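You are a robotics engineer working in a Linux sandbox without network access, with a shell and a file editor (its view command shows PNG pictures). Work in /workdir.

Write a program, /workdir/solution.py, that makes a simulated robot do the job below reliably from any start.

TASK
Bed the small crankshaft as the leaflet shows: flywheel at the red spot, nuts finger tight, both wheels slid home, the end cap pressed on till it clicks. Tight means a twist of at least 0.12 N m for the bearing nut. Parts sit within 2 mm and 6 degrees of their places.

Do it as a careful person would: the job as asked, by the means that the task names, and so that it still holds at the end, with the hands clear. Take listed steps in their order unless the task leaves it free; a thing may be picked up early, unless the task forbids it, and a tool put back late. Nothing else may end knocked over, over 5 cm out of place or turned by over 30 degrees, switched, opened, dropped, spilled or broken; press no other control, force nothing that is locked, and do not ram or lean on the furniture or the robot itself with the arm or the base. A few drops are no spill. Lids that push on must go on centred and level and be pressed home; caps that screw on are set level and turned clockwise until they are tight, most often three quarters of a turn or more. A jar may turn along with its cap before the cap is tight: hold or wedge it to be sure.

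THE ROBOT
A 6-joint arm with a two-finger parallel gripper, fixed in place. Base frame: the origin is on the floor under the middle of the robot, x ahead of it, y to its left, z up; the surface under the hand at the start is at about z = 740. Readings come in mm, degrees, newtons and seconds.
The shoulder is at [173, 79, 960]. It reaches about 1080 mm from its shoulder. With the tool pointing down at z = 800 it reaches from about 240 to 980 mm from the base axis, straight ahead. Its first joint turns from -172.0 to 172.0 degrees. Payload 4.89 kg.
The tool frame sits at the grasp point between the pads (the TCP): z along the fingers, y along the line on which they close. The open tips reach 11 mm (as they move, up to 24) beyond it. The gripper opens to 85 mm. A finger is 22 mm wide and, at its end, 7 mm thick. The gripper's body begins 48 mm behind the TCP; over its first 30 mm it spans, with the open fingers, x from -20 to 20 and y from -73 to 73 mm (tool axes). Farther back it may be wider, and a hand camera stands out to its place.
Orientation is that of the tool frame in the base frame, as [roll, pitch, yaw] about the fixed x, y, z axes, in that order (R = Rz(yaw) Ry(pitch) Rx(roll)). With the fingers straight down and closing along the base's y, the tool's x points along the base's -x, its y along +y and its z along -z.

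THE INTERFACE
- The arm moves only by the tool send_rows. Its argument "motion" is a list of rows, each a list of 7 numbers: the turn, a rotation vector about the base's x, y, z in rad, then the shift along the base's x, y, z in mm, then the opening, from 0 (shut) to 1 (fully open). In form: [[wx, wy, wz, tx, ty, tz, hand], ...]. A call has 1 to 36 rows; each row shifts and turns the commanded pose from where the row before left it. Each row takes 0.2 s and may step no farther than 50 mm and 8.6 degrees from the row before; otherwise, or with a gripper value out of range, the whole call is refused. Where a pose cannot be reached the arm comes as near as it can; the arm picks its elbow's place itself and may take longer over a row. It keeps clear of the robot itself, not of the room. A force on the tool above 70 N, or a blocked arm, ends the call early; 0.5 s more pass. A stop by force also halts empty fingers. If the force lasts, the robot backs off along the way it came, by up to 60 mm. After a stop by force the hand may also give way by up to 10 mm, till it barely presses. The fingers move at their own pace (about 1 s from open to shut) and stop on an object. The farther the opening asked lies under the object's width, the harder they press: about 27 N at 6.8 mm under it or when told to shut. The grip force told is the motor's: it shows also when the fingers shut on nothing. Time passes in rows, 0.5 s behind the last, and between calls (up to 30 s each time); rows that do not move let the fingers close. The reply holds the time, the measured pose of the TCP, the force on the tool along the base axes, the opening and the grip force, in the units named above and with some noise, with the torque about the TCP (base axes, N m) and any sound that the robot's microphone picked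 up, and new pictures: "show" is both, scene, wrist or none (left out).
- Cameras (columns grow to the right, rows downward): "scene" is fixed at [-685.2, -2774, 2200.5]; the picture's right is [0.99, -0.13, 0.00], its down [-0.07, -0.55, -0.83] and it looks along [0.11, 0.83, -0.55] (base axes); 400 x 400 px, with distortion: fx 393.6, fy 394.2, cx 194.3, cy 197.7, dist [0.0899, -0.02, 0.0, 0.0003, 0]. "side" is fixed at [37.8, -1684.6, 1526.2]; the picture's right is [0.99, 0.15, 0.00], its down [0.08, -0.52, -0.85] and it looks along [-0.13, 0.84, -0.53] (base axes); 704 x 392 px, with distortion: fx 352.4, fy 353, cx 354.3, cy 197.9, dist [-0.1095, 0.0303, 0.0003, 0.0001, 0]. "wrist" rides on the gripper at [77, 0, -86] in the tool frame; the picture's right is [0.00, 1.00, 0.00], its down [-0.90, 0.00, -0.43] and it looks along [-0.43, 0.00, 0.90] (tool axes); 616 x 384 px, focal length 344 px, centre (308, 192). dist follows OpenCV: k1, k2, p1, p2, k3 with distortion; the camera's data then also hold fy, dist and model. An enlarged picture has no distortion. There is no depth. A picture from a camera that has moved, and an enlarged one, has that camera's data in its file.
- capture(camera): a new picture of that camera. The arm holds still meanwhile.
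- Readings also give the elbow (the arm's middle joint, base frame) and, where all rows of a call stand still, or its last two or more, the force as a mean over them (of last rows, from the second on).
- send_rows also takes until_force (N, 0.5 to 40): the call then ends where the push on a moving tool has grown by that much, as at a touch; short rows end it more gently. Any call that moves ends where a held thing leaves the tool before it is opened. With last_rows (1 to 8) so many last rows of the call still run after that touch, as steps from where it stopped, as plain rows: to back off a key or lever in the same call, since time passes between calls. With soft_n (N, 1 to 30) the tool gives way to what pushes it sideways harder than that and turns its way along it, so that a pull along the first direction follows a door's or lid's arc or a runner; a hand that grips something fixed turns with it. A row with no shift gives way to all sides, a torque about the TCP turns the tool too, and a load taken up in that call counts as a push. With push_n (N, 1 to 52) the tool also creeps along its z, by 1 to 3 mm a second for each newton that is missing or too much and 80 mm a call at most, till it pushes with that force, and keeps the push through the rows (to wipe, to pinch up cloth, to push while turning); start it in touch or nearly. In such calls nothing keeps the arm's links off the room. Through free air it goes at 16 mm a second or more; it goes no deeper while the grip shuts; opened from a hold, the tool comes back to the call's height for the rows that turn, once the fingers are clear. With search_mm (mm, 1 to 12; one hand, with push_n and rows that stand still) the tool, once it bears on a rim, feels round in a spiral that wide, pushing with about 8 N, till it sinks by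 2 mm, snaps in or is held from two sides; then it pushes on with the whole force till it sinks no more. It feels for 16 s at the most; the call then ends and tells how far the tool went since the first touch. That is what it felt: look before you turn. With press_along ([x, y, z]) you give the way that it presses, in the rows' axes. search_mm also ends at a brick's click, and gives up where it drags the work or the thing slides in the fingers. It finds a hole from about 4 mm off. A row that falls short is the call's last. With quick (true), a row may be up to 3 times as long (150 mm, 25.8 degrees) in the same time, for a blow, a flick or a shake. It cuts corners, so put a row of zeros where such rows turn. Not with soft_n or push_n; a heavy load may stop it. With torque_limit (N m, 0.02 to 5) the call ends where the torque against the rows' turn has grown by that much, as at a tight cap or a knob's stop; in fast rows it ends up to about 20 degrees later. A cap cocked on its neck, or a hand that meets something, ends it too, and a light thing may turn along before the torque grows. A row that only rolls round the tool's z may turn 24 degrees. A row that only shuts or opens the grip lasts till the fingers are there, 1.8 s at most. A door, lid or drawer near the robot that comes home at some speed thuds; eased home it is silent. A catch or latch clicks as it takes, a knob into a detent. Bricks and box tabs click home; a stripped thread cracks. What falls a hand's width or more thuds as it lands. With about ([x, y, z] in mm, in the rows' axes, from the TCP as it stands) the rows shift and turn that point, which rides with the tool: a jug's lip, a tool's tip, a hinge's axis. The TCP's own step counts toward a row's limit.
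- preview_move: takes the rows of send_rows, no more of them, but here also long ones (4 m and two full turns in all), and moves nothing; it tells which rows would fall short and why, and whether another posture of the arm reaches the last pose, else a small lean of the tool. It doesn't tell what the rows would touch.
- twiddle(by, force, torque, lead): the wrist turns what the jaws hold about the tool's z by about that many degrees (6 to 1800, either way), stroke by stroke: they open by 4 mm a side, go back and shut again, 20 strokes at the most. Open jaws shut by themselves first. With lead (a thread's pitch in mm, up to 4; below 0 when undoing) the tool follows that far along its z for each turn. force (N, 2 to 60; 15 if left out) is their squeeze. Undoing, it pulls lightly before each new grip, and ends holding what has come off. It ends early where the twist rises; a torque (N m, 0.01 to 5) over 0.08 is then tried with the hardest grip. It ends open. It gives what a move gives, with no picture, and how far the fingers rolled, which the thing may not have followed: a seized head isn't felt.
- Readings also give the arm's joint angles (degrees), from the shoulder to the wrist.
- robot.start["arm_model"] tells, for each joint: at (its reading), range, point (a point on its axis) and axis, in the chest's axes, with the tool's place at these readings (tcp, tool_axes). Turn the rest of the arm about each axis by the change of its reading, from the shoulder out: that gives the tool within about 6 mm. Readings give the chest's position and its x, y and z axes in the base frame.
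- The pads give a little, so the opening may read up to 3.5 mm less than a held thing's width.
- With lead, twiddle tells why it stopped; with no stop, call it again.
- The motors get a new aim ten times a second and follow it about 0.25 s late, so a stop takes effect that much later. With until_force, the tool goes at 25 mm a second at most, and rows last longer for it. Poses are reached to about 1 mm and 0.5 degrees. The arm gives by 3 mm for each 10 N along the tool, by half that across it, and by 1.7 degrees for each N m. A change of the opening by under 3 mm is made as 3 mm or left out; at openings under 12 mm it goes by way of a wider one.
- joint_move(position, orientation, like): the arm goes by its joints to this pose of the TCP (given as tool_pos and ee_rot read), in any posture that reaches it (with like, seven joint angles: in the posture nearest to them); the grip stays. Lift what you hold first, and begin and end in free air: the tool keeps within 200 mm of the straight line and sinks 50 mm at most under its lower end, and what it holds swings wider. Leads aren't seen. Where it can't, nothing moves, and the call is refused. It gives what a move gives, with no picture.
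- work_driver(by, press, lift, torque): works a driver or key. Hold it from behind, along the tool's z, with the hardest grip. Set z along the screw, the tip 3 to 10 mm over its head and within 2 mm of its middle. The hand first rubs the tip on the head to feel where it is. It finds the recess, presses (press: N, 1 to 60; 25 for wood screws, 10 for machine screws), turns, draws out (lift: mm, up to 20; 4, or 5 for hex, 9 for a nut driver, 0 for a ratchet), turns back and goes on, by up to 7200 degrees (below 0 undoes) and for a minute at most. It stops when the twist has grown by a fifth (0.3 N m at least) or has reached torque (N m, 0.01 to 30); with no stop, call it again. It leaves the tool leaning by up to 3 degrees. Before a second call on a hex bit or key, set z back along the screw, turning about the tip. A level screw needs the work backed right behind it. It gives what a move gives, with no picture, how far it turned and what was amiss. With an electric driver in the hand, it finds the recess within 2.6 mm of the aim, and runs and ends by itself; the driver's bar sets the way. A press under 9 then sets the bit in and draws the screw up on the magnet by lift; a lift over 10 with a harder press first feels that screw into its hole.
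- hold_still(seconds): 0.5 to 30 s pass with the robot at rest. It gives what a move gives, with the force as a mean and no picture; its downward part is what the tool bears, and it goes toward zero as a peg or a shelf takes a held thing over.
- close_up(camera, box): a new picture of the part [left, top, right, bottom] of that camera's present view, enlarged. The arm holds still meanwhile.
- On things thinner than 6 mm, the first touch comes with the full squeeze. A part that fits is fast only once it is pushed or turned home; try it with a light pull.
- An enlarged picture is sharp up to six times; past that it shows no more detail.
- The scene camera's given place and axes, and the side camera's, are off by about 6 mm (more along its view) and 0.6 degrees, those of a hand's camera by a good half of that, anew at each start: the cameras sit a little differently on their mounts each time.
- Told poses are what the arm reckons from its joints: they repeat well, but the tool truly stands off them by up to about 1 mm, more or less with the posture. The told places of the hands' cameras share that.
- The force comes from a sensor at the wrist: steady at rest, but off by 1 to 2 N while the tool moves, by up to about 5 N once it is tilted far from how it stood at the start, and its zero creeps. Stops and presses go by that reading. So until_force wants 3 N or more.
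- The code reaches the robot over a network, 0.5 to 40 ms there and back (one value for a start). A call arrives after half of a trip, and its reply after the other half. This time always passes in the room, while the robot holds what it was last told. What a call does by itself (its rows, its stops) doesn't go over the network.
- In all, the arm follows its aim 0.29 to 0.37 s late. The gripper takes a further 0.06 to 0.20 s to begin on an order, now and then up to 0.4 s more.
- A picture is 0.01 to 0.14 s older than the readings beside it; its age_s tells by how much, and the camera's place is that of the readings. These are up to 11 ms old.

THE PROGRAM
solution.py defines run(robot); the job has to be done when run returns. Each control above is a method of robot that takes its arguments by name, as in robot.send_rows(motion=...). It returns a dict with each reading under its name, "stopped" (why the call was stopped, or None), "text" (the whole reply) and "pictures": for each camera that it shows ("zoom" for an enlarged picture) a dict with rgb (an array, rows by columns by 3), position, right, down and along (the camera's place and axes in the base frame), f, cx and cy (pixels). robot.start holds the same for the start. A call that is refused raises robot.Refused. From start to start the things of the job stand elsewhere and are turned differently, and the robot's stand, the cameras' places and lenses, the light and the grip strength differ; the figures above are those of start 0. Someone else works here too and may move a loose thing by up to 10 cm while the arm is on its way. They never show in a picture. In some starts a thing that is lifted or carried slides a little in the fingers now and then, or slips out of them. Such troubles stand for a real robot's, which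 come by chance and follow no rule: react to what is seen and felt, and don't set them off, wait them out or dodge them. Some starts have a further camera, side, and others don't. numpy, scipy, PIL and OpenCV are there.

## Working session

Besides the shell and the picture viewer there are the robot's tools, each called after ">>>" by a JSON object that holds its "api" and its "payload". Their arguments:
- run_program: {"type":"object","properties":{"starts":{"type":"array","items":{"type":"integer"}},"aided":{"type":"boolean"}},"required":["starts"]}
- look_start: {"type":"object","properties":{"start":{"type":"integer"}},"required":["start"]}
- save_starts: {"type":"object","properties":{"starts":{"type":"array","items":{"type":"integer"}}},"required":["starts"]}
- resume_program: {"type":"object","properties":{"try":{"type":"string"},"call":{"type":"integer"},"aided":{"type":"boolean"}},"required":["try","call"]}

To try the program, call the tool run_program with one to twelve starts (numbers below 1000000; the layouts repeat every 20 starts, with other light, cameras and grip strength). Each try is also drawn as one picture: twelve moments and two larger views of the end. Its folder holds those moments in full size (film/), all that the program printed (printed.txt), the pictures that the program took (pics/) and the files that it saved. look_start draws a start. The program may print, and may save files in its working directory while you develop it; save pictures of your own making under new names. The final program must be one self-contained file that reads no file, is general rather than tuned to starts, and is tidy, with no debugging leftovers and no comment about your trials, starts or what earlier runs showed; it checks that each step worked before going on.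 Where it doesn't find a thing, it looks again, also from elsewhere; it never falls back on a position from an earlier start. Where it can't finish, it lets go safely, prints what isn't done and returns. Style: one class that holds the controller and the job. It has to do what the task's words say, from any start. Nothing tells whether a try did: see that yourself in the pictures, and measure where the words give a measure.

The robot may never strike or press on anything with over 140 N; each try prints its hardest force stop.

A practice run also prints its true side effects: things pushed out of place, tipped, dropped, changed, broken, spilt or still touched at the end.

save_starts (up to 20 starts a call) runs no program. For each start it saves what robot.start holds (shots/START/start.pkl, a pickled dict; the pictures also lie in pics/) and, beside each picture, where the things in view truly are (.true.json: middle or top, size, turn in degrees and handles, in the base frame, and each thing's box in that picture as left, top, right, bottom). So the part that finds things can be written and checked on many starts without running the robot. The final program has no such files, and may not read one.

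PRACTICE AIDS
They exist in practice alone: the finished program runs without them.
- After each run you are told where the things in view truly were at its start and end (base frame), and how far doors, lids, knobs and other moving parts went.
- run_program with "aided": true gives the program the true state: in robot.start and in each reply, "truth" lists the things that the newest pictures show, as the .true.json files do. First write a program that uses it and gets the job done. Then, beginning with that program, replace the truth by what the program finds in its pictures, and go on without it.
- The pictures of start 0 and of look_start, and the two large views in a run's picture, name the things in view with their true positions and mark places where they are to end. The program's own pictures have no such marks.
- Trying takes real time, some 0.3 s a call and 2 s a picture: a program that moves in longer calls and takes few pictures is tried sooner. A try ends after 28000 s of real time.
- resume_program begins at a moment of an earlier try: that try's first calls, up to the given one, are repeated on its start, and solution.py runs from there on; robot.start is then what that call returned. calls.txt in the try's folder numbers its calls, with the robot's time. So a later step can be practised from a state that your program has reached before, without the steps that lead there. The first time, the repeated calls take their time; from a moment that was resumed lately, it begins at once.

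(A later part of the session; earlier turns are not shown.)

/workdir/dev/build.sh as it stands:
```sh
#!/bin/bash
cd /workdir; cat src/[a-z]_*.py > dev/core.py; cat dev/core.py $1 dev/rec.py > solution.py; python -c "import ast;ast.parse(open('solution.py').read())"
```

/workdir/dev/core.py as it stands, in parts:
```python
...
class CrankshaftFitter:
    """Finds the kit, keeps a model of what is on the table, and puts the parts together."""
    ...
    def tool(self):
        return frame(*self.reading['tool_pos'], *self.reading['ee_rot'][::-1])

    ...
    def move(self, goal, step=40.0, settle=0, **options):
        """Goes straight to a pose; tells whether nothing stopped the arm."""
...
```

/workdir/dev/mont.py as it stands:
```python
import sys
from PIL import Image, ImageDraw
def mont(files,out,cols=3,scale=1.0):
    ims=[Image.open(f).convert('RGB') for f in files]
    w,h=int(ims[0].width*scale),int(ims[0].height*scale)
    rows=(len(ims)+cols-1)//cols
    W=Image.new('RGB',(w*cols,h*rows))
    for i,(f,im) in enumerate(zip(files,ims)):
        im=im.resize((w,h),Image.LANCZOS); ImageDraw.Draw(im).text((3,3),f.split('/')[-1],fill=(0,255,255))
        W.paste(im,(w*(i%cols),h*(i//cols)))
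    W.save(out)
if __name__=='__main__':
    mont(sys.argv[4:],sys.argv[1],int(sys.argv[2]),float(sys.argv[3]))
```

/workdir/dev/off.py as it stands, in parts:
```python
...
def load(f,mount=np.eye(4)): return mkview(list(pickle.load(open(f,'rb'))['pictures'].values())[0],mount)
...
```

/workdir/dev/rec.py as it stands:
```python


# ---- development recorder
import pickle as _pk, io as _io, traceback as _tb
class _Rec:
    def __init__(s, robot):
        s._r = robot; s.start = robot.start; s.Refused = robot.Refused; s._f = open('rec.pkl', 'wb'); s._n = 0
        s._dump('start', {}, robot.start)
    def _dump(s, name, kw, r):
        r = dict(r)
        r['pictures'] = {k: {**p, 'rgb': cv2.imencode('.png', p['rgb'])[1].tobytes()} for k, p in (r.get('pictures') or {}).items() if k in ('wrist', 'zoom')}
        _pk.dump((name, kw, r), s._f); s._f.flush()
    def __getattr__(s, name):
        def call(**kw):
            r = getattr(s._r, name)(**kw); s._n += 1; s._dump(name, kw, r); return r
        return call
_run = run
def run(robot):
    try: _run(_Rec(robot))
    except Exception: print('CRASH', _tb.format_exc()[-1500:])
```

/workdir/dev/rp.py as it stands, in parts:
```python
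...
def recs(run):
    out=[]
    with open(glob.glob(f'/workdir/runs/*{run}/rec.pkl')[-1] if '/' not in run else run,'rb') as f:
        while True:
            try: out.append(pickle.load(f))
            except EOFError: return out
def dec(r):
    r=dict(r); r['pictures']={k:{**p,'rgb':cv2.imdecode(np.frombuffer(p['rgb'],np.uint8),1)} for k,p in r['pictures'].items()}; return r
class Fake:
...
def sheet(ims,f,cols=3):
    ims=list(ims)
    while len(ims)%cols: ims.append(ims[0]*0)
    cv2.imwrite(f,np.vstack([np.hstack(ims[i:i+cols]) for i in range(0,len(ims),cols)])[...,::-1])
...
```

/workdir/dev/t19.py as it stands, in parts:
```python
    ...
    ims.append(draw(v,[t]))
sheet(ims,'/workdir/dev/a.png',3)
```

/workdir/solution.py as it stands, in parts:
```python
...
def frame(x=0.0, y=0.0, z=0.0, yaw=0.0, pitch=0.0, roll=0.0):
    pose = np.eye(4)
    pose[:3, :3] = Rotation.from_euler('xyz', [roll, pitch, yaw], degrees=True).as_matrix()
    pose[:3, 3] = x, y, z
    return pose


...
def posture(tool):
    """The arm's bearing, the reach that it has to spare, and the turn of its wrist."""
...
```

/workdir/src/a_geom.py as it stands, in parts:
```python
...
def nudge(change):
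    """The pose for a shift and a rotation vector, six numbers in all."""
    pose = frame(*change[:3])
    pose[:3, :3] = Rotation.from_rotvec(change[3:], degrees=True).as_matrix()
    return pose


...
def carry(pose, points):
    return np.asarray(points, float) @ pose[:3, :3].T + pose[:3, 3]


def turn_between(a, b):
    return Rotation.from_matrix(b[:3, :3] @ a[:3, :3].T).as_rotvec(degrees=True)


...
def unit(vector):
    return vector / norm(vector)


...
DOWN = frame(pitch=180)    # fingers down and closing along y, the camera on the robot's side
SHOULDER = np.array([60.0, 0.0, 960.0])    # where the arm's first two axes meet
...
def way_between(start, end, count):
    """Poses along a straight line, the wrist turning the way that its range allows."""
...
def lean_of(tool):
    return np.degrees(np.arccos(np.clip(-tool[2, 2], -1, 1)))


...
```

```bash
cd /workdir; cut -c1-200 runs/019_start60/log.txt | head -60; echo; cut -c1-200 runs/019_start63/log.txt | head -90
```

```text
[62] == plan half bearing ([-111.5, 100.8, 8.7, 124.6, 0.0, -0.0], 'cost 0.3', 'in_hand', [-0.0, 0.0, 17.4, 0.0, -0.0, 180.0], 40) 
[65] still_there True [-0.5, 0.4, -0.1, 0.3, 0.0, -0.0]
[69] take False stopped in row 5: the held thing left the tool; the commanded pose is now the measured one  [-113.3, 101.5, 80.7]
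[85] remap None   [-13.8, -281.4, 123.8]
[85] look_round None   [-13.8, -281.4, 123.8]
[85] == plan half bearing ([-109.7, 99.0, 8.5, 127.0, 0.0, -0.0], 'cost 0.3', 'in_hand', [0.0, 0.0, 17.4, 0.0, 0.0, 180.0], 40) 
[90] still_there True [-0.8, 0.4, -0.1, 0.0, 0.0, 0.0]
[94] take True   [-108.8, 98.6, 81.3]
[98] see_held [ 0.   0.1 -0.4] [ 0.  -0.9  0.1] w 28.0
[99] base_in_view [-0.1, -0.2, 0.1, -0.0]
[99] offer [0.5, -50.3, 83.1, -180.0, -0.9, 180.0]
[103] slide_on True off [ 0.3  0.5 -0.4] F [-0.  0.  6.] None
[108] base_in_view [-0.2, 0.2, 0.1, -0.0]
[108] inspect ('short 0.3 share 0.95', [-0.6, -49.6, 66.4, -0.0, 0.2, -0.4])
[108] == plan half bearing ([124.9, 414.0, 8.6, 121.5, 0.0, -0.0], 'cost 0.8', 'in_hand', [-0.0, -0.0, 17.4, 0.0, -0.0, 180.0], 40) 
[112] still_there True [-0.2, 0.1, 0.0, 0.4, 0.0, 0.0]
[116] take True   [125.0, 413.6, 78.5]
[119] offer False
[126] remap None  thud [124.3, 374.1, 123.5]
[126] look_round None  thud [124.3, 374.1, 123.5]
[126] == plan half bearing ([25.6, 180.7, 8.0, -15.8, -0.0, 180.0], 'cost 2.2', 'in_hand', [2.1, -0.0, 21.1, 180.0, -30.0, 0.0], 40) ASIDE
[129] still_there True [1.1, 0.3, -0.6, 0.6, -0.0, -0.0]
[133] take True  thud [-7.4, 189.6, 74.9]
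[134] see_held [ 0.4  0.  -0.9] [-0.1 -0.   0. ] w 28.0
[137] put_aside None  thud [-94.5, 207.7, 139.3]
[137] == plan half bearing ([-88.4, 297.4, 8.7, -154.8, 0.0, -180.0], 'cost 2.5', 'in_hand', [1.8, -0.0, 20.5, 0.0, 30.0, 0.0], 40) ASIDE
[140] still_there True [-0.3, 0.2, -0.3, 0.2, -0.0, -0.0]
[144] take True  thud [-120.4, 282.4, 74.2]
[145] see_held [-0.1  0.1 -0.5] [0.  0.2 0. ] w 28.0
[150] put_aside None  thud [-59.5, 207.7, 47.5]
[150] == plan half bearing ([-116.0, 208.0, 16.5, 0.0, 90.0, -180.0], 'cost 2.7', 'in_hand', [0.0, 0.0, 25.4, 0.0, -60.0, 180.0], 40) ASIDE
[154] still_there True [-0.0, 0.3, -0.6, -0.0, -0.0, 0.4]
[158] take True  thud [-146.5, 207.8, 83.4]
[159] see_held [-0.1  0.1 -0. ] [-0.  -7.3  0.1] w 28.0
[164] put_aside None  thud [-123.3, 207.9, 81.2]
[164] == plan half bearing ([-116.0, 208.0, 16.5, 0.0, 90.0, -180.0], 'cost 2.7', 'in_hand', [0.0, 0.0, 25.4, 0.0, -60.0, 180.0], 40) ASIDE
[168] still_there True [-0.2, 0.1, -2.5, -0.0, 0.0, 0.3]
[171] take False  thud [-141.4, 208.3, 84.3]
[182] remap None  thud [-287.4, 113.8, 222.3]
[182] look_round None  thud [-287.4, 113.8, 222.3]
[182] == plan half bearing ([-130.2, 132.1, 8.5, 162.6, 0.0, 0.0], 'cost 0.2', 'in_hand', [0.0, -0.0, 17.4, 0.0, -0.0, 180.0], 40) 
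[185] still_there True [-0.8, 0.4, -0.3, 0.1, 0.0, 0.0]
[189] take True  thud [-131.0, 131.2, 82.4]
[193] see_held [ 0.1  0.1 -0.7] [ 0.1 -1.1 -0.1] w 28.0
[194] base_in_view [-0.1, -0.2, -0.1, -0.0]
[194] offer [-0.7, 49.7, 84.3, 179.9, -1.1, 179.9]
[198] slide_on True off [ 0.3 -0.3 -0.1] F [-1. -0.  5.] None
[203] base_in_view [-0.1, 0.1, -0.2, -0.1]
[203] inspect ('short 0.0 share 0.95', [-0.3, 49.3, 65.9, -0.1, 0.1, -0.7])
[203] == plan crankshaft ([120.4, -0.1, 44.1, 0.0, -0.0, -0.0], 'cost 0.5', 'in_hand', [0.0, -0.0, 14.4, 90.0, 0.0, -180.0], 40) 
[207] still_there True [0.3, 0.3, -0.3, -0.0, -0.0, 0.0]
[211] take True  thud [120.7, 0.4, 92.1]
[215] see_held [ 0.1  0.  -0.3] [-0.  -0.3  0.1] w 27.5
[216] base_in_view [-0.4, 0.1, 0.3, -0.1]
[216] offer [-0.5, 0.1, 87.3, 90.0, -0.3, -180.0]
[220] slide_on True off [-0.  -0.4  0.4] F [-1. -0.  3.] None
[224] base_in_view [0.0, 0.1, 0.3, -0.0]
[224] inspect ('short 0.4 share 0.99', [-0.0, -0.3, 75.7, -0.1, -0.0, 0.2])
[224] == plan half bearing ([-113.3, 208.2, 15.8, 0.0, 90.0, -179.7], 'cost 3.7', 'in_hand', [-0.0, 0.0, 25.4, 180.0, -45.0, 0.0], 40) ASIDE
[228] still_there True [-0.1, 0.6, 0.2, -0.0, -0.0, -0.1]

[62] == plan half bearing ([-28.1, 235.2, 8.4, -32.9, -0.0, 0.0], 'cost 0.3', 'in_hand', [0.0, 0.0, 17.4, -180.0, 0.0, -180.0], 40) 
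[67] still_there True [0.4, -0.3, -0.0, 0.1, -0.0, 0.0]
[71] take True   [-29.0, 234.2, 81.2]
[75] see_held [-0.2  0.1 -0.4] [ 0.  -0.9  0.1] w 28.1
[76] base_in_view [-0.2, -0.1, 0.0, 0.0]
[76] offer [-1.5, -50.2, 83.0, -179.9, -0.9, 180.0]
[80] slide_on True off [ 0.7  0.2 -0.2] F [1. 0. 2.] None
[85] base_in_view [0.1, 0.5, -0.3, -0.0]
[85] inspect ('short -0.4 share 0.95', [0.2, -50.4, 65.4, -0.2, -0.0, -0.5])
[85] == plan half bearing ([83.2, 390.1, 8.3, 103.7, 0.0, -0.0], 'cost 0.8', 'in_hand', [-0.0, 0.0, 17.4, 0.0, -0.0, 180.0], 40) 
[89] still_there True [-0.6, -0.0, 0.0, 0.3, 0.0, 0.0]
[93] take True   [82.2, 389.7, 81.0]
[97] see_held [-0.1  0.1 -0.3] [ 0.1 -1.2  0.1] w 28.1
[98] base_in_view [-0.2, -0.1, -0.1, 0.1]
[98] offer [-0.4, 49.8, 83.4, -179.8, -1.2, 179.9]
[102] slide_on True off [ 0.5 -0.3 -0.2] F [-0.  0.  4.] None
[107] base_in_view [-0.0, 0.3, -0.1, -0.0]
[107] inspect ('short 0.0 share 0.96', [-0.3, 49.5, 65.9, -0.0, 0.1, -0.4])
[107] == plan crankshaft ([119.9, -0.1, 43.9, -0.0, -0.0, -0.0], 'cost 0.4', 'in_hand', [-0.0, 0.0, 14.4, 90.0, 0.0, -180.0], 40) 
[111] still_there True [1.3, 0.6, -0.4, 0.0, -0.0, 0.0]
[115] take True   [121.3, 0.5, 92.9]
[119] see_held [-0.3  0.1 -0.3] [-0.  -0.3 -0. ] w 27.6
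[120] base_in_view [-0.0, 0.2, 0.2, -0.0]
[120] offer [-0.2, 0.3, 88.2, 90.0, -0.3, -180.0]
[124] slide_on True off [-0.1 -0.1  0.5] F [ 0. -0. -1.] None
[128] base_in_view [0.2, -0.1, 0.2, -0.1]
[128] inspect ('short -0.2 share 0.96', [-0.2, -0.3, 75.0, 0.2, -0.0, -0.1])
[128] == plan half bearing ([30.5, 244.7, 8.3, 168.6, 0.0, -180.0], 'cost 0.7', 'in_hand', [0.0, 0.0, 25.4, 0.0, -0.0, -0.0], 40) 
[132] still_there True [0.1, -0.0, 0.2, 0.2, -0.0, 0.0]
[136] take True   [30.9, 245.2, 87.6]
[140] see_held [-0.3  0.1 -0.4] [-0.  -0.8  0. ] w 28.1
[141] base_in_view [0.2, -0.1, -0.0, -0.0]
[141] offer [1.3, -50.2, 109.0, -180.0, -0.8, -180.0]
[145] slide_on True off [ 0.2 -0.1 -0.2] F [1. 1. 0.] None
[149] base_in_view [-0.1, -0.8, 0.4, 0.1]
[149] inspect ('short -0.8 share 0.92', [-0.2, -50.1, 83.6, 179.7, -0.1, 179.5])
[149] == plan half bearing ([-53.9, 153.7, 8.4, -178.7, 0.0, -180.0], 'cost 0.7', 'in_hand', [0.0, -0.0, 25.4, 0.0, -0.0, -0.0], 40) 
[153] still_there True [-0.2, 0.0, 0.1, -0.1, -0.0, 0.0]
[157] take True   [-55.0, 153.9, 88.5]
[161] see_held [-0.2  0.1 -0.1] [-0.  -0.8  0. ] w 28.1
[162] base_in_view [-0.1, -0.1, -0.0, -0.0]
[162] offer [-1.3, 49.7, 109.0, -180.0, -0.8, -180.0]
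[166] slide_on True off [ 0.8 -0.2 -0.5] F [1. 0. 2.] None
[170] base_in_view [-0.4, -0.6, 0.3, 0.0]
[170] inspect ('short 0.3 share 0.97', [-0.2, 49.2, 84.5, 179.9, -0.1, -179.9])
[170] == plan keep ([135.2, 187.9, 4.4, -29.7, -0.0, 0.0], 'cost 0.3', 'in_hand', [-0.0, 0.0, 20.9, -180.0, -0.0, -180.0], 34) 
[173] still_there True [0.3, 0.1, -0.1, -0.0, -0.0, -0.0]
[177] take True   [135.0, 188.5, 79.5]
[181] see_held [-0.3  0.   0.1] [ 0.  -0.9  0. ] w 22.1
[182] base_in_view [0.1, -0.0, -0.0, -0.0]
[182] offer [-0.4, -50.0, 119.2, 180.0, -0.9, 180.0]
[184] slide_on True off [ 0.2  0.2 -0.4] F [1. 0. 3.] None
[188] base_in_view [-0.0, 0.3, -0.3, 0.0]
[188] inspect ('short -0.4 share 0.93', [0.5, -49.5, 97.3, 0.5, 0.3, 0.8])
[188] == plan keep ([-229.0, 217.7, 4.5, 13.1, -0.0, -0.0], 'cost 0.5', 'in_hand', [0.0, 0.0, 20.8, 180.0, -0.0, 180.0], 34) 
[191] still_there True [-0.1, -0.1, -0.0, 0.0, -0.0, 0.0]
[195] take True   [-230.3, 217.4, 79.8]
[199] see_held [-0.4  0.   0.1] [ 0.  -1.6  0. ] w 22.1
[200] base_in_view [0.1, -0.1, 0.4, -0.0]
[200] offer [-0.4, 49.8, 119.1, 180.0, -1.6, 180.0]
[203] slide_on True off [ 0.5 -0.2 -0.5] F [1. 0. 2.] None
[207] base_in_view [-0.0, 0.0, -0.0, -0.0]
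[207] inspect ('short 0.1 share 0.87', [0.0, 49.5, 98.1, 0.6, 0.7, 0.2])
[207] == plan nut ([63.2, 171.3, 5.6, -15.7, -0.0, -0.0], 'cost 0.2', 'in_hand', [0.0, 0.0, 20.5, -180.0, 0.0, -180.0], 29) 
[210] still_there True [0.1, 0.1, 0.1, -0.3, -0.0, 0.0]
[215] take False   [62.8, 170.9, 81.1]
[222] remap None   [79.0, 176.0, 114.9]
[222] look_round None   [79.0, 176.0, 114.9]
[222] == plan nut ([63.0, 171.1, 5.6, -16.9, -0.0, -0.0], 'cost 0.2', 'in_hand', [0.0, 0.0, 20.5, -180.0, 0.0, -180.0], 29) 
[225] still_there True [0.3, 0.1, 0.1, 0.8, -0.0, 0.0]
[230] take False   [63.7, 170.1, 81.5]
[237] remap None   [79.7, 175.7, 115.0]
[237] look_round None   [79.7, 175.7, 115.0]
[237] == plan nut ([63.0, 170.4, 5.6, -17.1, -0.0, -0.0], 'cost 0.2', 'in_hand', [0.0, 0.0, 20.5, 180.0, 0.0, 180.0], 29) 
[240] still_there True [0.2, 0.4, 0.1, 1.0, -0.0, 0.0]
[245] take False   [64.8, 170.2, 80.7]
[252] remap None   [79.2, 175.1, 114.5]
[252] look_round None   [79.2, 175.1, 114.5]
[252] == plan nut ([63.1, 170.6, 5.6, -16.8, -0.0, -0.0], 'cost 0.2', 'in_hand', [0.0, -0.0, 20.5, 180.0, 0.0, 180.0], 29) 
[255] still_there True [-0.0, 0.3, 0.1, 0.6, -0.0, 0.0]
[260] take False   [65.2, 169.6, 81.3]
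[267] remap None   [80.0, 174.8, 114.7]
[267] look_round None   [80.0, 174.8, 114.7]
[267] == plan nut ([62.8, 170.2, 5.6, -16.5, -0.0, -0.0], 'cost 0.2', 'in_hand', [0.0, -0.0, 20.5, 180.0, 0.0, 180.0], 29) 
[270] still_there True [0.1, 0.1, 0.1, 0.5, -0.0, 0.0]
[275] take False   [65.7, 169.7, 80.7]
[282] remap None   [80.3, 174.0, 114.4]
[282] look_round None   [80.3, 174.0, 114.4]
[282] == plan nut ([63.0, 170.6, 5.6, -16.8, -0.0, -0.0], 'cost 0.2', 'in_hand', [0.0, 0.0, 20.5, -180.0, 0.0, -180.0], 29) 
[285] still_there True [0.2, 0.2, 0.1, 0.8, -0.0, 0.0]
```

```bash
cd /workdir; cat > dev/calls.py <<'E'
from rp import *
R=recs(sys.argv[1])
for i in range(int(sys.argv[2]),int(sys.argv[3])+1):
    n,kw,r=R[i]
    m=np.array(kw['motion']) if 'motion' in kw else None
    print(i,n,'' if m is None else f"{len(m)}r sum{m[:,3:6].sum(0).round(1)} turn{np.degrees(m[:,:3].sum(0)).round()} h{m[-1,6]*85:.0f}",{k:v for k,v in kw.items() if k not in('motion','camera')} or '',*(r.get(k) for k in('tool_pos','ft_force','width','gripper_force','heard','stopped') if r.get(k) is not None))
E
cd dev; python calls.py 019_start63 208 215; echo; python calls.py 019_start60 66 76; echo;  python calls.py 019_start60 113 126; sed -n '60,100p' ../runs/019_start60/log.txt | cut -c1-170
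```

```text
208 send_rows 1r sum[0. 0. 0.] turn[0. 0. 0.] h29  [593.2, 222.5, 936.2] [-0.6, -0.4, 0.4] 29.6 0.0
209 send_rows 13r sum[ -33.2  169.  -115.5] turn[-30.  22. -43.] h29  [559.9, 392.3, 820.2] [0.2, -0.1, 0.1] 29.6 0.1
210 close_up  {'box': [211, 132, 394, 246]}
211 send_rows 1r sum[  0.1   0.1 -22.9] turn[-0. -0. -0.] h29  [559.9, 392.3, 798.0] [0.8, 0.4, 0.7] 29.6 0.1
212 send_rows 9r sum[ -0.   0. -32.] turn[0. 0. 0.] h29 {'until_force': 8} [559.9, 391.9, 765.4] [0.2, 0.2, 0.9] 29.6 0.0
213 send_rows 1r sum[0. 0. 0.] turn[0. 0. 0.] h0  [559.9, 391.9, 765.5] [0.1, -0.1, 1.3] 19.5 28.6
214 send_rows 1r sum[0. 0. 0.] turn[0. 0. 0.] h29  [559.9, 391.9, 765.5] [0.5, 0.3, 0.9] 28.3 0.0
215 send_rows 2r sum[ 0. -0. 55.] turn[-0. -0. -0.] h29  [559.6, 391.8, 820.7] [0.2, 0.3, -0.2] 28.3 0.0

66 send_rows 1r sum[ -0.   -0.6 -23.1] turn[-0. -0.  0.] h40  [447.2, -38.4, 798.7] [-0.1, 0.0, 0.9] 40.3 0.1
67 send_rows 9r sum[  0.  -0. -32.] turn[0. 0. 0.] h40 {'until_force': 8} [447.2, -38.4, 766.3] [-0.5, -0.6, 0.9] 40.3 0.0
68 send_rows 1r sum[0. 0. 0.] turn[0. 0. 0.] h0  [447.3, -38.4, 766.3] [-0.5, -0.5, 0.9] 28.0 29.0
69 send_rows 5r sum[-0.  0. 55.] turn[ 0.  0. -0.] h0  [446.8, -38.3, 820.4] [0.0, -0.4, -0.3] 0.0 20.7 stopped in row 5: the held thing left the tool; the commanded pose is now the measured one
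70 send_rows 1r sum[0. 0. 0.] turn[0. 0. 0.] h85  [446.7, -38.3, 820.5] [0.1, -0.4, -0.1] 84.8 0.0
71 send_rows 8r sum[-10.5  18.8 205.9] turn[0. 0. 0.] h85  [436.0, -19.0, 1026.1] [-0.3, -0.7, 0.0] 84.8 0.0
72 capture  
73 send_rows 15r sum[ -5.5 -35.7   0. ] turn[ -0.   0. 100.] h85  [430.8, -54.9, 1026.1] [0.0, 0.3, -0.5] 84.8 0.0
74 capture  
75 send_rows 7r sum[  29.9   21.5 -162.8] turn[  3.  -4. -15.] h85  [460.6, -32.8, 863.8] [-0.4, -0.6, 0.6] 84.8 0.1
76 close_up  {'box': [161, 40, 450, 220]}

113 send_rows 1r sum[ -0.   -0.3 -23. ] turn[-0. -0.  0.] h40  [685.1, 274.2, 795.1] [-0.7, -0.5, 0.6] 40.3 0.0
114 send_rows 9r sum[  0.  -0. -32.] turn[0. 0. 0.] h40 {'until_force': 8} [685.1, 274.2, 762.6] [-0.4, -0.7, 0.9] 40.3 0.1
115 send_rows 1r sum[0. 0. 0.] turn[0. 0. 0.] h0  [685.0, 274.1, 763.6] [-0.6, -0.3, 3.4] 28.0 28.9
116 send_rows 5r sum[-0.  0. 55.] turn[-0. -0.  0.] h0  [684.9, 273.9, 818.2] [-0.1, -0.5, -0.8] 28.0 28.8
117 send_rows 3r sum[ 0.  0. 80.] turn[-0. -0.  0.] h0  [684.5, 273.5, 898.4] [-0.1, -0.2, -1.1] 28.0 28.5
118 send_rows 10r sum[-124.4 -363.9    0. ] turn[ 0.  0. 58.] h0  [632.8, 122.9, 898.3] [-1.2, -0.3, 0.8] 0.0 20.3 thud stopped in row 5: the held thing left the tool; the commanded pose is now the measured one
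119 send_rows 2r sum[ 0.  0. 40.] turn[-0. -0. -0.] h0  [633.0, 122.9, 938.2] [-0.2, -0.7, 0.2] 0.0 20.0
120 send_rows 1r sum[0. 0. 0.] turn[0. 0. 0.] h85  [633.0, 122.9, 938.6] [-0.2, -0.7, 0.1] 84.8 0.0
121 send_rows 5r sum[-17.1  16.   88. ] turn[ 0.  1. -5.] h85  [615.9, 139.0, 1026.4] [0.2, -0.7, 0.3] 84.8 0.0
122 capture  
123 send_rows 15r sum[  4.6 -35.8   0. ] turn[ -0.  -0. 100.] h85  [620.7, 102.6, 1026.3] [-0.3, -0.1, 0.6] 84.8 0.1
124 capture  
125 send_rows 8r sum[  63.7  132.2 -162.8] turn[ 4. -2. -1.] h85  [684.2, 234.4, 863.2] [-0.2, -1.2, 1.2] 84.8 0.1
126 close_up  {'box': [176, 51, 438, 214]}
[228] still_there True [-0.1, 0.6, 0.2, -0.0, -0.0, -0.1]
[232] take True  thud [-55.4, 207.0, 73.5]
[233] see_held [-0.3 -0.   0.2] [ 0.1 -0.1 -0.1] w 28.0
[239] put_aside None  thud [-150.7, 243.2, 59.4]
[239] == plan half bearing ([-116.0, 208.0, 9.0, -45.0, -0.0, -180.0], 'cost 0.8', 'in_hand', [0.0, 0.0, 25.4, 180.0, 0.0, 0.0], 40) 
[242] still_there True [0.2, -0.3, 0.3, 0.0, 0.0, -0.0]
[246] take True  thud [-115.8, 208.6, 89.8]
[248] offer False
[257] remap None  thudthud [-287.1, 110.9, 222.4]
[257] look_round None  thudthud [-287.1, 110.9, 222.4]
[257] == plan half bearing ([-90.0, 234.3, 13.1, 107.6, 0.0, 90.0], 'cost 8.7', 'in_hand', [-3.9, -0.0, 18.2, 90.0, -0.0, -60.0], 45) ASIDE
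[261] still_there True [-0.6, 0.1, 1.5, -0.0, -1.2, -0.0]
[264] take False  thudthud [-152.3, 202.8, 97.4]
[271] remap None  thudthud [-84.5, 245.9, 123.5]
[271] look_round None  thudthud [-84.5, 245.9, 123.5]
[271] == plan half bearing ([-90.0, 234.3, 13.2, 107.6, 0.0, 90.0], 'cost 8.7', 'in_hand', [-3.9, -0.0, 18.2, 90.0, 0.0, -60.0], 45) ASIDE
[274] still_there True [-0.1, 0.4, 0.9, -0.0, -0.7, -0.0]
[278] take True  thudthud [-122.7, 225.1, 78.7]
[279] see_held [-0.3  0.4 -0.1] [-0.4 -1.3  0.7] w 32.8
[283] put_aside None  thudthud [-126.4, 209.8, 48.4]
[283] == plan half bearing ([-116.0, 208.0, 14.0, 90.0, 0.0, 90.0], 'cost 8.6', 'in_hand', [0.0, 0.0, 25.1, 90.0, 0.0, -60.0], 45) ASIDE
[288] still_there True [1.8, -0.0, 3.4, -0.0, 1.9, 0.0]
[291] take False  thudthud [-126.1, 209.7, 54.3]
[300] remap None  thudthud [-288.4, 117.9, 222.6]
[300] look_round None  thudthud [-288.4, 117.9, 222.6]
[300] == plan half bearing ([-112.5, 210.5, 13.0, 95.0, 0.0, 90.0], 'cost 8.7', 'in_hand', [-3.9, -0.0, 18.3, 90.0, 0.0, -60.0], 45) ASIDE
[304] still_there True [-0.8, -0.2, 1.7, -0.0, -0.9, -0.0]
[307] take False  thudthud [-196.5, 181.1, 120.5]
[316] remap None  thudthud [-288.1, 116.8, 222.2]
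[316] look_round None  thudthud [-288.1, 116.8, 222.2]
[316] == plan half bearing ([-112.6, 210.4, 13.1, 94.9, 0.0, 90.0], 'cost 8.7', 'in_hand', [-3.9, -0.0, 18.2, 90.0, 0.0, -60.0], 45) ASIDE
[320] still_there True [-0.7, -0.2, 1.5, 0.0, -0.7, -0.0]
[323] take False  thudthud [-196.3, 177.3, 120.5]
[332] remap None  thudthud [-287.9, 116.4, 221.7]
[332] look_round None  thudthud [-287.9, 116.4, 221.7]
[332] == plan half bearing ([-112.5, 210.5, 13.1, 95.1, 0.0, 90.0], 'cost 8.7', 'in_hand', [-3.9, -0.0, 18.2, 90.0, 0.0, -60.0], 45) ASIDE
[336] still_there True [-0.5, -0.2, 1.3, 0.0, -0.9, -0.0]
[339] take False  thudthud [-197.1, 177.2, 120.5]
[348] remap None  thudthud [-286.6, 116.7, 222.4]
[348] look_round None  thudthud [-286.6, 116.7, 222.4]
[348] == plan half bearing ([-112.6, 210.7, 13.2, 94.9, 0.0, 90.0], 'cost 8.7', 'in_hand', [-4.0, -0.0, 18.1, 90.0, 0.0, -60.0], 45) ASIDE
```

```bash
cd /workdir; cat > dev/pics.py <<'E'
from rp import *
ims=[]
for a in sys.argv[2:]:
    run,ns=a.split(':'); R=recs(run)
    for n in ns.split(','):
        im=list(dec(R[int(n)][2])['pictures'].values())[0]['rgb'].copy(); im=cv2.resize(im,(616,384)); cv2.putText(im,f'{run} {n}',(5,15),0,.5,(0,255,255)); ims.append(im)
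sheet(ims,'/workdir/dev/a.png',int(sys.argv[1]))
E
cd dev; python pics.py 3 019_start60:122,124,126,261,288 019_start63:210
```

```text
(no output)
```

View /workdir/dev/a.png

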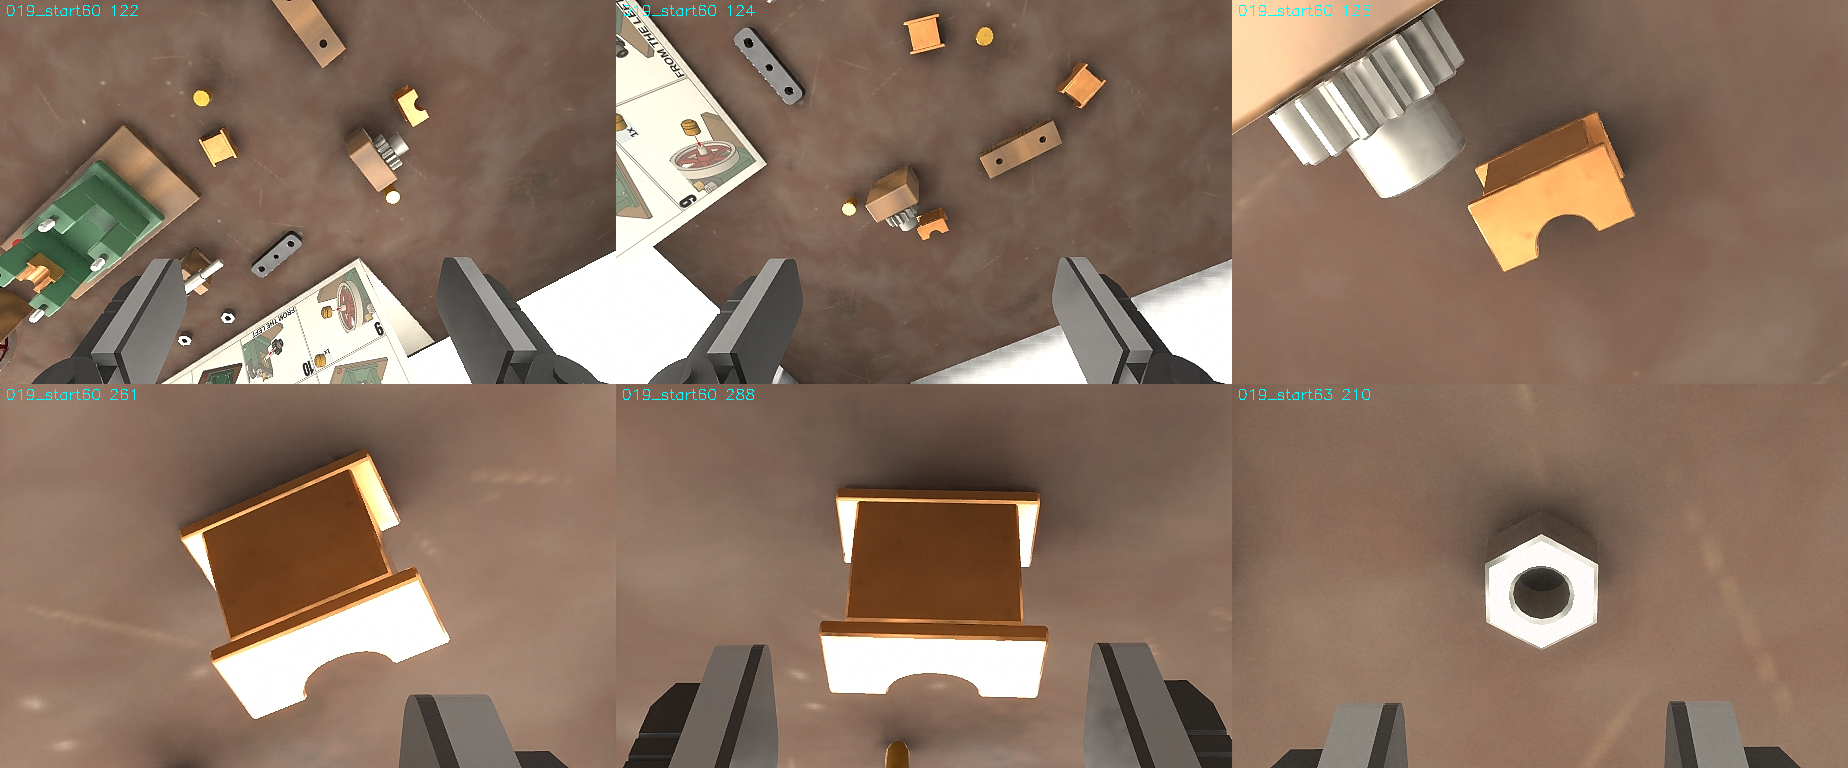

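```bash
cd /workdir/dev; python calls.py 019_start60 260 264; python calls.py 019_start60 286 291;python calls.py 019_start60 168 171; ls ../runs/01[012]_start1 | tr '\n' ' '; grep -n -i "nut" ../runs/010_start1/solution.py ../runs/011_start1/solution.py | cut -c1-220 | head -20
```

```text
260 send_rows 7r sum[ 24.3  19.3 -22.5] turn[ -8. -11.  24.] h45  [407.7, 62.9, 837.0] [-1.1, 0.0, 1.0] 45.1 0.0
261 close_up  {'box': [270, 157, 431, 258]}
262 send_rows 5r sum[ 36.6  23.5 -42.5] turn[ -8. -10.  23.] h45  [407.7, 62.9, 837.1] [-1.1, -0.2, 1.1] 45.1 0.0
263 send_rows 21r sum[ 52.   28.  -70.4] turn[ -8. -10.  23.] h45 {'until_force': 8} [407.7, 62.9, 837.1] [-1.2, 0.1, 1.0] 45.1 0.1
264 send_rows 5r sum[ 25.6  20.2 -22.7] turn[ -8. -10.  23.] h45  [407.7, 62.9, 837.1] [-1.1, 0.1, 1.3] 45.1 0.0
286 send_rows 4r sum[-29.9  -1.6  29.1] turn[ 2. -4. -4.] h45  [433.9, 69.8, 794.0] [-0.8, 0.1, 1.0] 44.8 0.1
287 send_rows 4r sum[-29.9  -1.6  29.1] turn[ 2. -4. -4.] h45  [433.9, 69.8, 794.0] [-0.8, 0.0, 1.1] 44.8 0.0
288 close_up  {'box': [186, 136, 431, 288]}
289 send_rows 1r sum[-15.   -0.7   9.1] turn[ 3. -4. -3.] h45  [433.9, 69.8, 794.0] [-1.0, -0.2, 1.0] 44.8 0.0
290 send_rows 6r sum[  1.   -0.2 -18.6] turn[ 3. -4. -3.] h45 {'until_force': 8} [433.9, 69.8, 794.0] [-0.9, 0.1, 1.0] 44.8 0.2
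291 send_rows 1r sum[-26.5  -1.1  29.1] turn[ 3. -4. -3.] h45  [433.9, 69.8, 794.0] [-0.9, 0.0, 1.0] 44.8 0.0
168 close_up  {'box': [209, 128, 409, 253]}
169 send_rows 1r sum[ -0.9  -0.2 -17.8] turn[ 0. -7. -0.] h40  [418.7, 68.4, 824.0] [-0.6, -0.2, 1.5] 40.3 0.0
170 send_rows 12r sum[ 15.1  -0.3 -45.5] turn[ 0. -7. -0.] h40 {'until_force': 8} [418.6, 68.4, 824.0] [-0.4, -0.2, 1.3] 40.3 0.1
171 send_rows 1r sum[-12.3  -0.2   2.1] turn[ 0. -7. -0.] h40  [418.6, 68.4, 824.0] [-0.6, -0.3, 1.3] 40.3 0.0
../runs/010_start1: calls.txt crank.pkl crank.png done.pkl done.png film film.png k0.pkl k0.png k1.pkl k1.png l0.pkl l0.png l1.pkl l1.png n0.pkl n0.png n0b.pkl n0b.png n0c.pkl n0c.png n0d0.pkl n0d0.png n0d1.pkl n0d1.png n0d2.pkl n0d2.png pics printed.txt solution.py u0.pkl u0.png u1.pkl u1.png  ../runs/011_start1: calls.txt film film.png n0.pkl n0.png o-1.pkl o-1.png o-1b.pkl o-1b.png o-1c.pkl o-1c.png o1.pkl o1.png o1b.pkl o1b.png o1c.pkl o1c.png pics printed.txt solution.py  ../runs/012_start1: c0.pkl c0.png c1.pkl c1.png c2.pkl c2.png c3.pkl c3.png calls.txt f0.pkl f0.png f1.pkl f1.png f2.pkl f2.png f3.pkl f3.png f4.pkl f4.png f5.pkl f5.png f6.pkl f6.png film film.png p0.pkl p0.png p1.pkl p1.png p2.pkl p2.png p3.pkl p3.png pics printed.txt solution.py z.pkl z.png ../runs/011_start1/solution.py:66:        x.grip(26); x.go([*t,900]); print([t for t in x.hand_shot(f'o{sy}c')['truth'] if t['name'] in('wick oiler','bearing nut')])
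```

```bash
cd /workdir/dev; cat > t20.py <<'E'
from rp import *
R=recs('019_start60')
for i in (167,260,286,277,157,149,163,238,282):
    r=R[i][2]
    if 'tool_pos' not in r: continue
    T=frame(*r['tool_pos'],*r['ee_rot'][::-1]); print(i,T[:3,3],T[:3,2],T[:3,0],np.array(posture(T)),r['joint angles'],r['elbow'])
print(R[260][2]['text'][:900])
print([(j['range']) for j in R[0][2]['arm_model']['joints']] if 'joints' in R[0][2]['arm_model'] else R[0][2]['arm_model'])
E
python t20.py; python mont.py a.png 3 0.7 ../runs/010_start1/n0.png ../runs/010_start1/n0b.png ../runs/010_start1/n0c.png; sed -n 40,70p ../runs/010_start1/solution.py | cut -c1-200
```

```text
167 [418.7  68.4 824. ] [ 0.39 -0.   -0.92] [-0.92  0.   -0.39] [-14.84  57.21  13.69] [-14.8, 4.4, 0.0, 159.0, 186.0, 84.4, -13.7] [92.9, -2.0, 1383.9]
260 [407.7  62.9 837. ] [ 0.36  0.1  -0.93] [-0.92  0.17 -0.35] [-22.39  47.16  11.57] [-22.5, -5.5, 0.0, 159.7, 172.1, 76.4, -11.6] [25.0, 22.1, 1383.0]
286 [433.9  69.8 794. ] [ 0.44 -0.   -0.9 ] [-0.89 -0.09 -0.44] [-14.3   60.72  17.89] [-14.3, 19.8, 0.0, 159.2, 204.7, 83.8, -17.9] [201.1, -28.7, 1360.0]
277 [464.1  93.1 770.4] [ 0.44  0.14 -0.89] [-0.83 -0.33 -0.46] [-14.76  88.86  32.9 ] [-14.8, 27.5, 0.0, 154.7, 205.9, 75.9, -32.9] [251.9, -43.0, 1337.0]
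157 [440.7  67.8 776. ] [ 0.37 -0.   -0.93] [-0.93 -0.   -0.37] [-13.38  83.44  12.44] [-13.4, 21.4, 0.0, 155.9, 198.8, 85.2, -12.5] [213.0, -29.0, 1356.0]
149 [461.3  67.9 764.8] [-0.87  0.   -0.5 ] [-0.5   0.    0.87] [ -6.33 201.27   3.13] [-6.3, 43.4, 0.0, 95.6, 79.3, 95.3, -3.2] [351.1, -25.1, 1268.8]
163 [448.3  67.9 777.2] [ 0.25 -0.   -0.97] [-0.97 -0.   -0.25] [-11.72 119.1   11.44] [-11.7, 16.3, 0.0, 150.4, 181.2, 87.4, -11.4] [178.1, -17.0, 1368.1]
238 [431.6  80.7 766.9] [ 0.5  -0.5  -0.71] [-0.5   0.5  -0.71] [ 14.18 106.32 -50.  ] [14.2, 42.0, 0.0, 149.9, 219.2, 127.3, 50.0] [334.2, 75.9, 1276.0]
282 [441.6  70.2 773. ] [ 0.44 -0.   -0.9 ] [-0.89 -0.09 -0.44] [-13.78  68.27  17.42] [-13.8, 27.5, 0.0, 157.9, 211.1, 84.0, -17.4] [252.0, -40.1, 1337.0]
clock: 550.1
tool_pos: [407.7, 62.9, 837.0]
ee_rot: [170.4, 20.2, 169.6]
ft_force: [-1.1, 0.0, 1.0]
wrist_torque: [-0.06, -0.05, 0.03]
width: 45.1
gripper_force: 0.0
joint angles: [-22.5, -5.5, 0.0, 159.7, 172.1, 76.4, -11.6]
elbow: [25.0, 22.1, 1383.0]
out of reach, approached as far as the arm can: row 1 (row 1: the arm would meet the robot's body; short by 8.0 mm and 5.0 degrees)
joints allow a turn about the tool's z of: [0.0, -160.0]
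chest position: [-0.2, -0.1, 959.8]
chest axes: [[1.0, 0.0, 0.0], [0.0, 1.0, 0.0], [0.0, 0.0, 1.0]]
{'at': [-9.97, 9.25, 0.0, 96.52, 105.75, 90.03, -9.97], 'range': [[-170.0, 170.0], [-95.0, 112.0], [0.0, 0.0], [2.0, 164.0], [-66.0, 273.0], [-170.0, 170.0], [-175.0, 175.0]], 'point': [[60.0, 0.0, 0.0], [83.9, 135.9, 0.0], [83.9, 135.9, 0.0], [128.5, -4.9, 419.5], [500.1, -70.2, 312.9], [522.0, 54.9, 312.9], [620.5, 37.5, 212.9]], 'axis': [[0.0, 0.0, 1.0], [0.1731, 0.9849, 0.0], [0.0, 0.0, 0.0], [0.1731, 0.9849, 0.0], [-0.1731, -0.9849, 0.0], [-0.9849, 0.1731, 0.0004], [-0.0004, -0.0004, -1.0]], 'slides': [False, False, False, False, False, False, False], 'tcp': [620.4, 37.5, 70.8], 'tool_axes': [[-1.0, -0.0002, 0.0004], [-0.0002, 1.0, -0.0004], [-0.0004, -0.0004, -1.0]]}
    def over(s,p,R,z=900):
        s.go([*s.p[:2],max(z,s.p[2])]); s.go([p[0],p[1],z],R)
    def pick(s,xy,yaw,w,h,name,pitch=0):
        s.hand=(w+12)/85; s.over(xy,Rdown(yaw,pitch)); s.go([*xy,740+h+tip(w)+20]); s.go([*xy,740+h+tip(w)],step=5,until_force=6,tag='down')
        s.grip(0); s.go([*xy,900],still=3,tag='lifted'); s.hand_shot(name)
def wrap(a,m=180): return (a+m/2)%m-m/2
def run(robot):
    x=X(robot); B=np.array([660,-140.])
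    def find(name,xy):
        x.hand=.6; x.over(np.array(xy)-[30,0],Rdown(0),890)
        for k in range(2):
            T=[t for t in robot.capture(camera='wrist')['truth'] if t['name']==name and t['centre'][2]<760]
            t=min(T,key=lambda t:np.linalg.norm(np.array(t['centre'][:2])-xy)); print(t)
            x.over(t['centre'][:2],Rdown(0),850)
        return np.array(t['centre'][:2]),t['yaw']
    def bearing(xy,yaw,sy,h,zb,name):
        xy,yaw=find('half bearing',xy)
        x.pick(xy,wrap(yaw+90),28,h,name)
        t=B+[0,sy*50]; x.over(t,Rdown(0)); x.go([*t,740+97+h+tip(28)],still=2)
        x.go([*t,740+zb-3+h+tip(28)],step=3,until_force=10,tag='seat'); print('bottom',x.p[2]-740-h-tip(28))
        x.grip(36); x.go([*t,900])
    bearing([791,252],-85,-1,3,57,'l0')
    bearing([850,232],-126,1,3,57,'l1')
    x.pick([780,-140],90,28,36,'crank')
    x.over(B,Rdown(90),920); x.go([*B,740+36+tip(28)+45],still=2,tag='above')
    x.go([*B,740+36+tip(28)+26],step=2,until_force=6,tag='seat'); print('axis',x.p[2]-740-36-tip(28)+45)
    x.grip(40); x.go([*B,900])
    bearing([698,44],-99,-1,11,75,'u0')
    bearing([559,148],-72,1,11,75,'u1')
    for xy,yaw,sy,n in (([844,26],65,-1,'k0'),([873,129],-28,1,'k1')):
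        x.pick(xy,wrap(yaw),22,2,n)
```

View /workdir/dev/a.png

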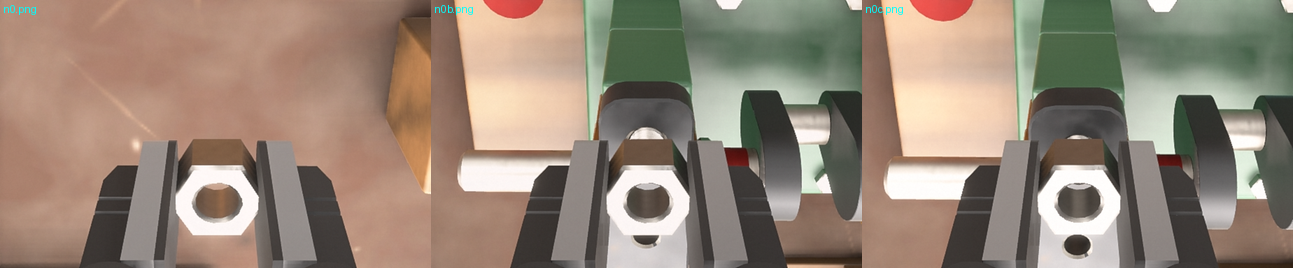

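```bash
cd /workdir; cat > dev/x4.py <<'E'


def run(robot):
    s = CrankshaftFitter(robot); rng = np.random.default_rng(1); out = []
    s.move(frame(520, 0, 1000) @ DOWN, settle=2)
    while len(out) < 450:
        r, b, z, lean, az, yaw = rng.uniform([270, -55, 762, 0, 0, -180], [1000 if len(out) % 3 == 0 else 520, 55, 930, 62, 360, 180])
        T = nudge(np.r_[r*np.cos(np.radians(b)), r*np.sin(np.radians(b)), z, lean*np.cos(np.radians(az)), lean*np.sin(np.radians(az)), 0]) @ frame(yaw=yaw) @ DOWN
        if posture(T)[1] < -25 or abs(posture(T)[2]) > 160: continue
        P = [s.aim] + way_between(s.aim, T, 10)
        rows = [[*np.radians(turn_between(a, c)).tolist(), *(c - a)[:3, 3].tolist(), 1.0] for a, c in zip(P, P[1:])]
        r = robot.preview_move(motion=rows); out.append((T, r['text']))
    _pk.dump(out, open('prev.pk', 'wb'))
E
bash dev/build.sh dev/x4.py
```

```text
(no output)
```

>>> {"api": "run_program", "payload": {"starts": [3]}}

```text
start 3: the program ran to its end; ended at 3 s after 451 calls; force stops 0; side effects: none; picture: runs/020_start3/film.png
truly, at the start (base frame, mm): 
truly, at the end (base frame, mm):
```

```bash
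cd /workdir/dev; cat > t21.py <<'E'
from rp import *
import re,collections
D=pickle.load(open(glob.glob('/workdir/runs/020*/prev.pk')[0],'rb'))
C=collections.Counter(re.sub(r'[-\d.]+','#',t)[:170] for T,t in D)
for k,v in C.most_common(8): print(v,repr(k))
def feats(tool):
    wrist = tool[:3, 3] - 242 * tool[:3, 2] - SHOULDER
    bearing=posture(tool)[0]; across = frame(yaw=bearing)[:3, 1]; outward = unit(np.cross(tool[:3, 2], across)); j=wrist - 134 * across - 100 * outward
    return [norm(j), j@frame(yaw=bearing)[:3,0], j[2], np.hypot(*wrist[:2]), np.hypot(*tool[:2,3]), lean_of(tool), tool[:3,2]@across, posture(tool)[2]]
rows=[(feats(T),t) for T,t in D]
pickle.dump(rows,open('/tmp/rows.pk','wb'))
E
python t21.py
```

```text
385 'every row is in reach'
24 "would fall short: row # (row #: the arm would meet the robot's body; short by # mm and # degrees; no clear posture reaches the last pose from here; it does with the tool "
12 "would fall short: row #, # (row #: the arm would meet the robot's body; short by # mm and # degrees; another posture of the arm reaches the last pose)"
7 "would fall short: row #, # (row #: the arm would meet the robot's body; short by # mm and # degrees; no clear posture reaches the last pose from here; it does with the to"
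6 "would fall short: row #, #, #, # (row #: the arm would meet the robot's body; short by # mm and # degrees; no clear posture reaches the last pose from here; it does with "
5 'would fall short: row # (row #: joint # at its end (# is at the shoulder); short by # mm and # degrees; no clear posture reaches the last pose from here; it does with the'
4 "would fall short: row #, #, # (row #: the arm would meet the robot's body; short by # mm and # degrees; another posture of the arm reaches the last pose)"
3 "would fall short: row #, #, #, # (row #: the arm would meet the robot's body; short by # mm and # degrees; another posture of the arm reaches the last pose)"
```

```bash
cd /workdir/dev; python - <<'E'
import pickle,numpy as np,re
np.set_printoptions(precision=1,suppress=True,linewidth=170)
R=pickle.load(open('/tmp/rows.pk','rb'))
F=np.array([f for f,t in R]); bad=np.array(['short' in t for f,t in R])
print('ok ranges',F[~bad].min(0),F[~bad].max(0))
for lo in range(60,320,20): m=(F[:,0]>=lo)&(F[:,0]<lo+20); print(lo,m.sum(),bad[m].sum(),end=' | ')
print()
for f,t in sorted(R,key=lambda r:r[0][0]):
    if 'short' in t and f[0]>165: print(np.array(f),re.sub(r'.*\(row \d+: ','',t)[:60])
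E
```

```text
ok ranges [ 150.5   58.5 -112.8  205.7  272.4    0.    -0.9 -159.6] [818.9 796.6 222.5 902.2 993.1  62.    0.8 158.3]
60 3 3 | 80 10 10 | 100 7 7 | 120 14 14 | 140 16 9 | 160 21 5 | 180 31 4 | 200 16 1 | 220 20 1 | 240 19 1 | 260 25 2 | 280 25 1 | 300 20 0 | 
[171.8 143.2 -94.9 245.2 478.7  56.    0.4 -39.5] the arm would meet the robot's body; short by 9.0 mm and 2.0
[177.1 110.7 138.2 244.3 309.1  34.1   0.5 -98.5] the arm would meet the robot's body; short by 39.0 mm and 20
[182.6 179.9  31.2 278.2 320.6  57.8   0.5  33.4] the arm would meet the robot's body; short by 15.0 mm and 4.
[183.6  47.7 177.3 199.4 296.1  16.8   0.3 -43.5] the arm would meet the robot's body; short by 6.0 mm and 1.0
[ 184.9  146.5 -112.9  248.1  483.4   52.9    0.3 -125.8] the arm would meet the robot's body; short by 8.0 mm and 4.0
[198.3 142.9 137.5 264.  274.6  36.7   0.3 -73.1] the arm would meet the robot's body; short by 23.0 mm and 12
[217.2 147.2 159.7 248.  334.4  61.    0.6  70.4] the arm would meet the robot's body; short by 5.0 mm and 1.0
[233.2 219.3  79.3 343.  311.1  15.8  -0.1 120.8] the arm would meet the robot's body; short by 12.0 mm and 1.
[247.6 192.1 156.1 321.4 320.3  22.3  -0.4 -98.1] the arm would meet the robot's body; short by 43.0 mm and 5.
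[264.  167.  204.5 277.6 292.9  45.    0.4 -48.2] the arm would meet the robot's body; short by 14.0 mm and 7.
[278.2 210.6 181.7 299.6 276.4  56.6   0.3 -89.9] the arm would meet the robot's body; short by 20.0 mm and 14
[295.8 257.9 145.  361.8 338.5  44.6   0.4  43.2] the arm would meet the robot's body; short by 46.0 mm and 10
[325.1 279.  166.8 368.3 317.8  53.4   0.4 107.5] the arm would meet the robot's body; short by 8.0 mm and 1.0
[ 822.3  808.2  151.7  908.3  871.    41.1   -0.5 -151. ] joint 3 at its end (1 is at the shoulder); short by 4.0 mm a
[823.7 821.   66.9 930.1 957.5  15.5  -0.2  49.1] joint 3 at its end (1 is at the shoulder); short by 7.0 mm a
[ 830.8  807.9  193.6  912.7  892.1   25.    -0.3 -111.3] joint 3 at its end (1 is at the shoulder); short by 11.0 mm 
[832.4 826.4  99.4 936.1 979.3  47.1  -0.7 115.7] joint 3 at its end (1 is at the shoulder); short by 16.0 mm 
[836.1 814.9 187.2 924.6 975.7   3.5  -0.1  34.3] joint 3 at its end (1 is at the shoulder); short by 20.0 mm 
```

```bash
cd /workdir/dev; cat > t22.py <<'E'
from rp import *
D=pickle.load(open(glob.glob('/workdir/runs/020*/prev.pk')[0],'rb')); R=pickle.load(open('/tmp/rows.pk','rb'))
P=np.array([(0,0,20),(98,0,-100),(0,73,-80),(0,-73,-80),(-53,0,-100)],float)
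out=[]
for (T,t),(f,_) in zip(D,R):
    if 190<f[0]<800:
        p=carry(T,P); w=carry(T,(0,0,-242)); out.append((min(np.hypot(*p[:,:2].T)),p[:,0].min(),np.hypot(*w[:2]),w[0],'short' in t))
out=np.array(out)
print(out[out[:,4]>0]); o=out[out[:,4]==0]; print(np.sort(o[:,0])[:20],np.sort(o[:,1])[:20],np.sort(o[:,2])[:20])
E
python t22.py
```

```text
[[266.37  83.6  377.06  84.62   1.  ]
 [245.41  95.17 365.4   51.88   1.  ]
 [252.15  93.96 337.44 118.27   1.  ]
 [220.19 156.47 296.89 122.43   1.  ]
 [224.97 101.14 273.42  72.37   1.  ]
 [261.18 120.31 373.57 212.79   1.  ]
 [243.45 224.77 345.57 277.31   1.  ]
 [200.36 154.24 254.68  57.89   1.  ]]
[215.96 216.78 224.21 225.84 234.19 237.56 238.02 242.33 247.05 247.72 249.27 250.46 250.62 251.4  258.41 258.87 260.74 262.44 265.72 265.72] [ 90.7   92.9   94.29 101.02 134.4  140.15 142.25 147.17 150.09 151.53 152.97 156.66 164.82 166.3  169.79 171.56 175.19 177.14 178.76 182.38] [274.62 293.4  308.8  310.51 312.85 318.05 320.01 321.14 324.72 338.44 341.77 343.03 343.82 347.56 349.22 350.9  353.92 354.6  359.31 360.58]
```

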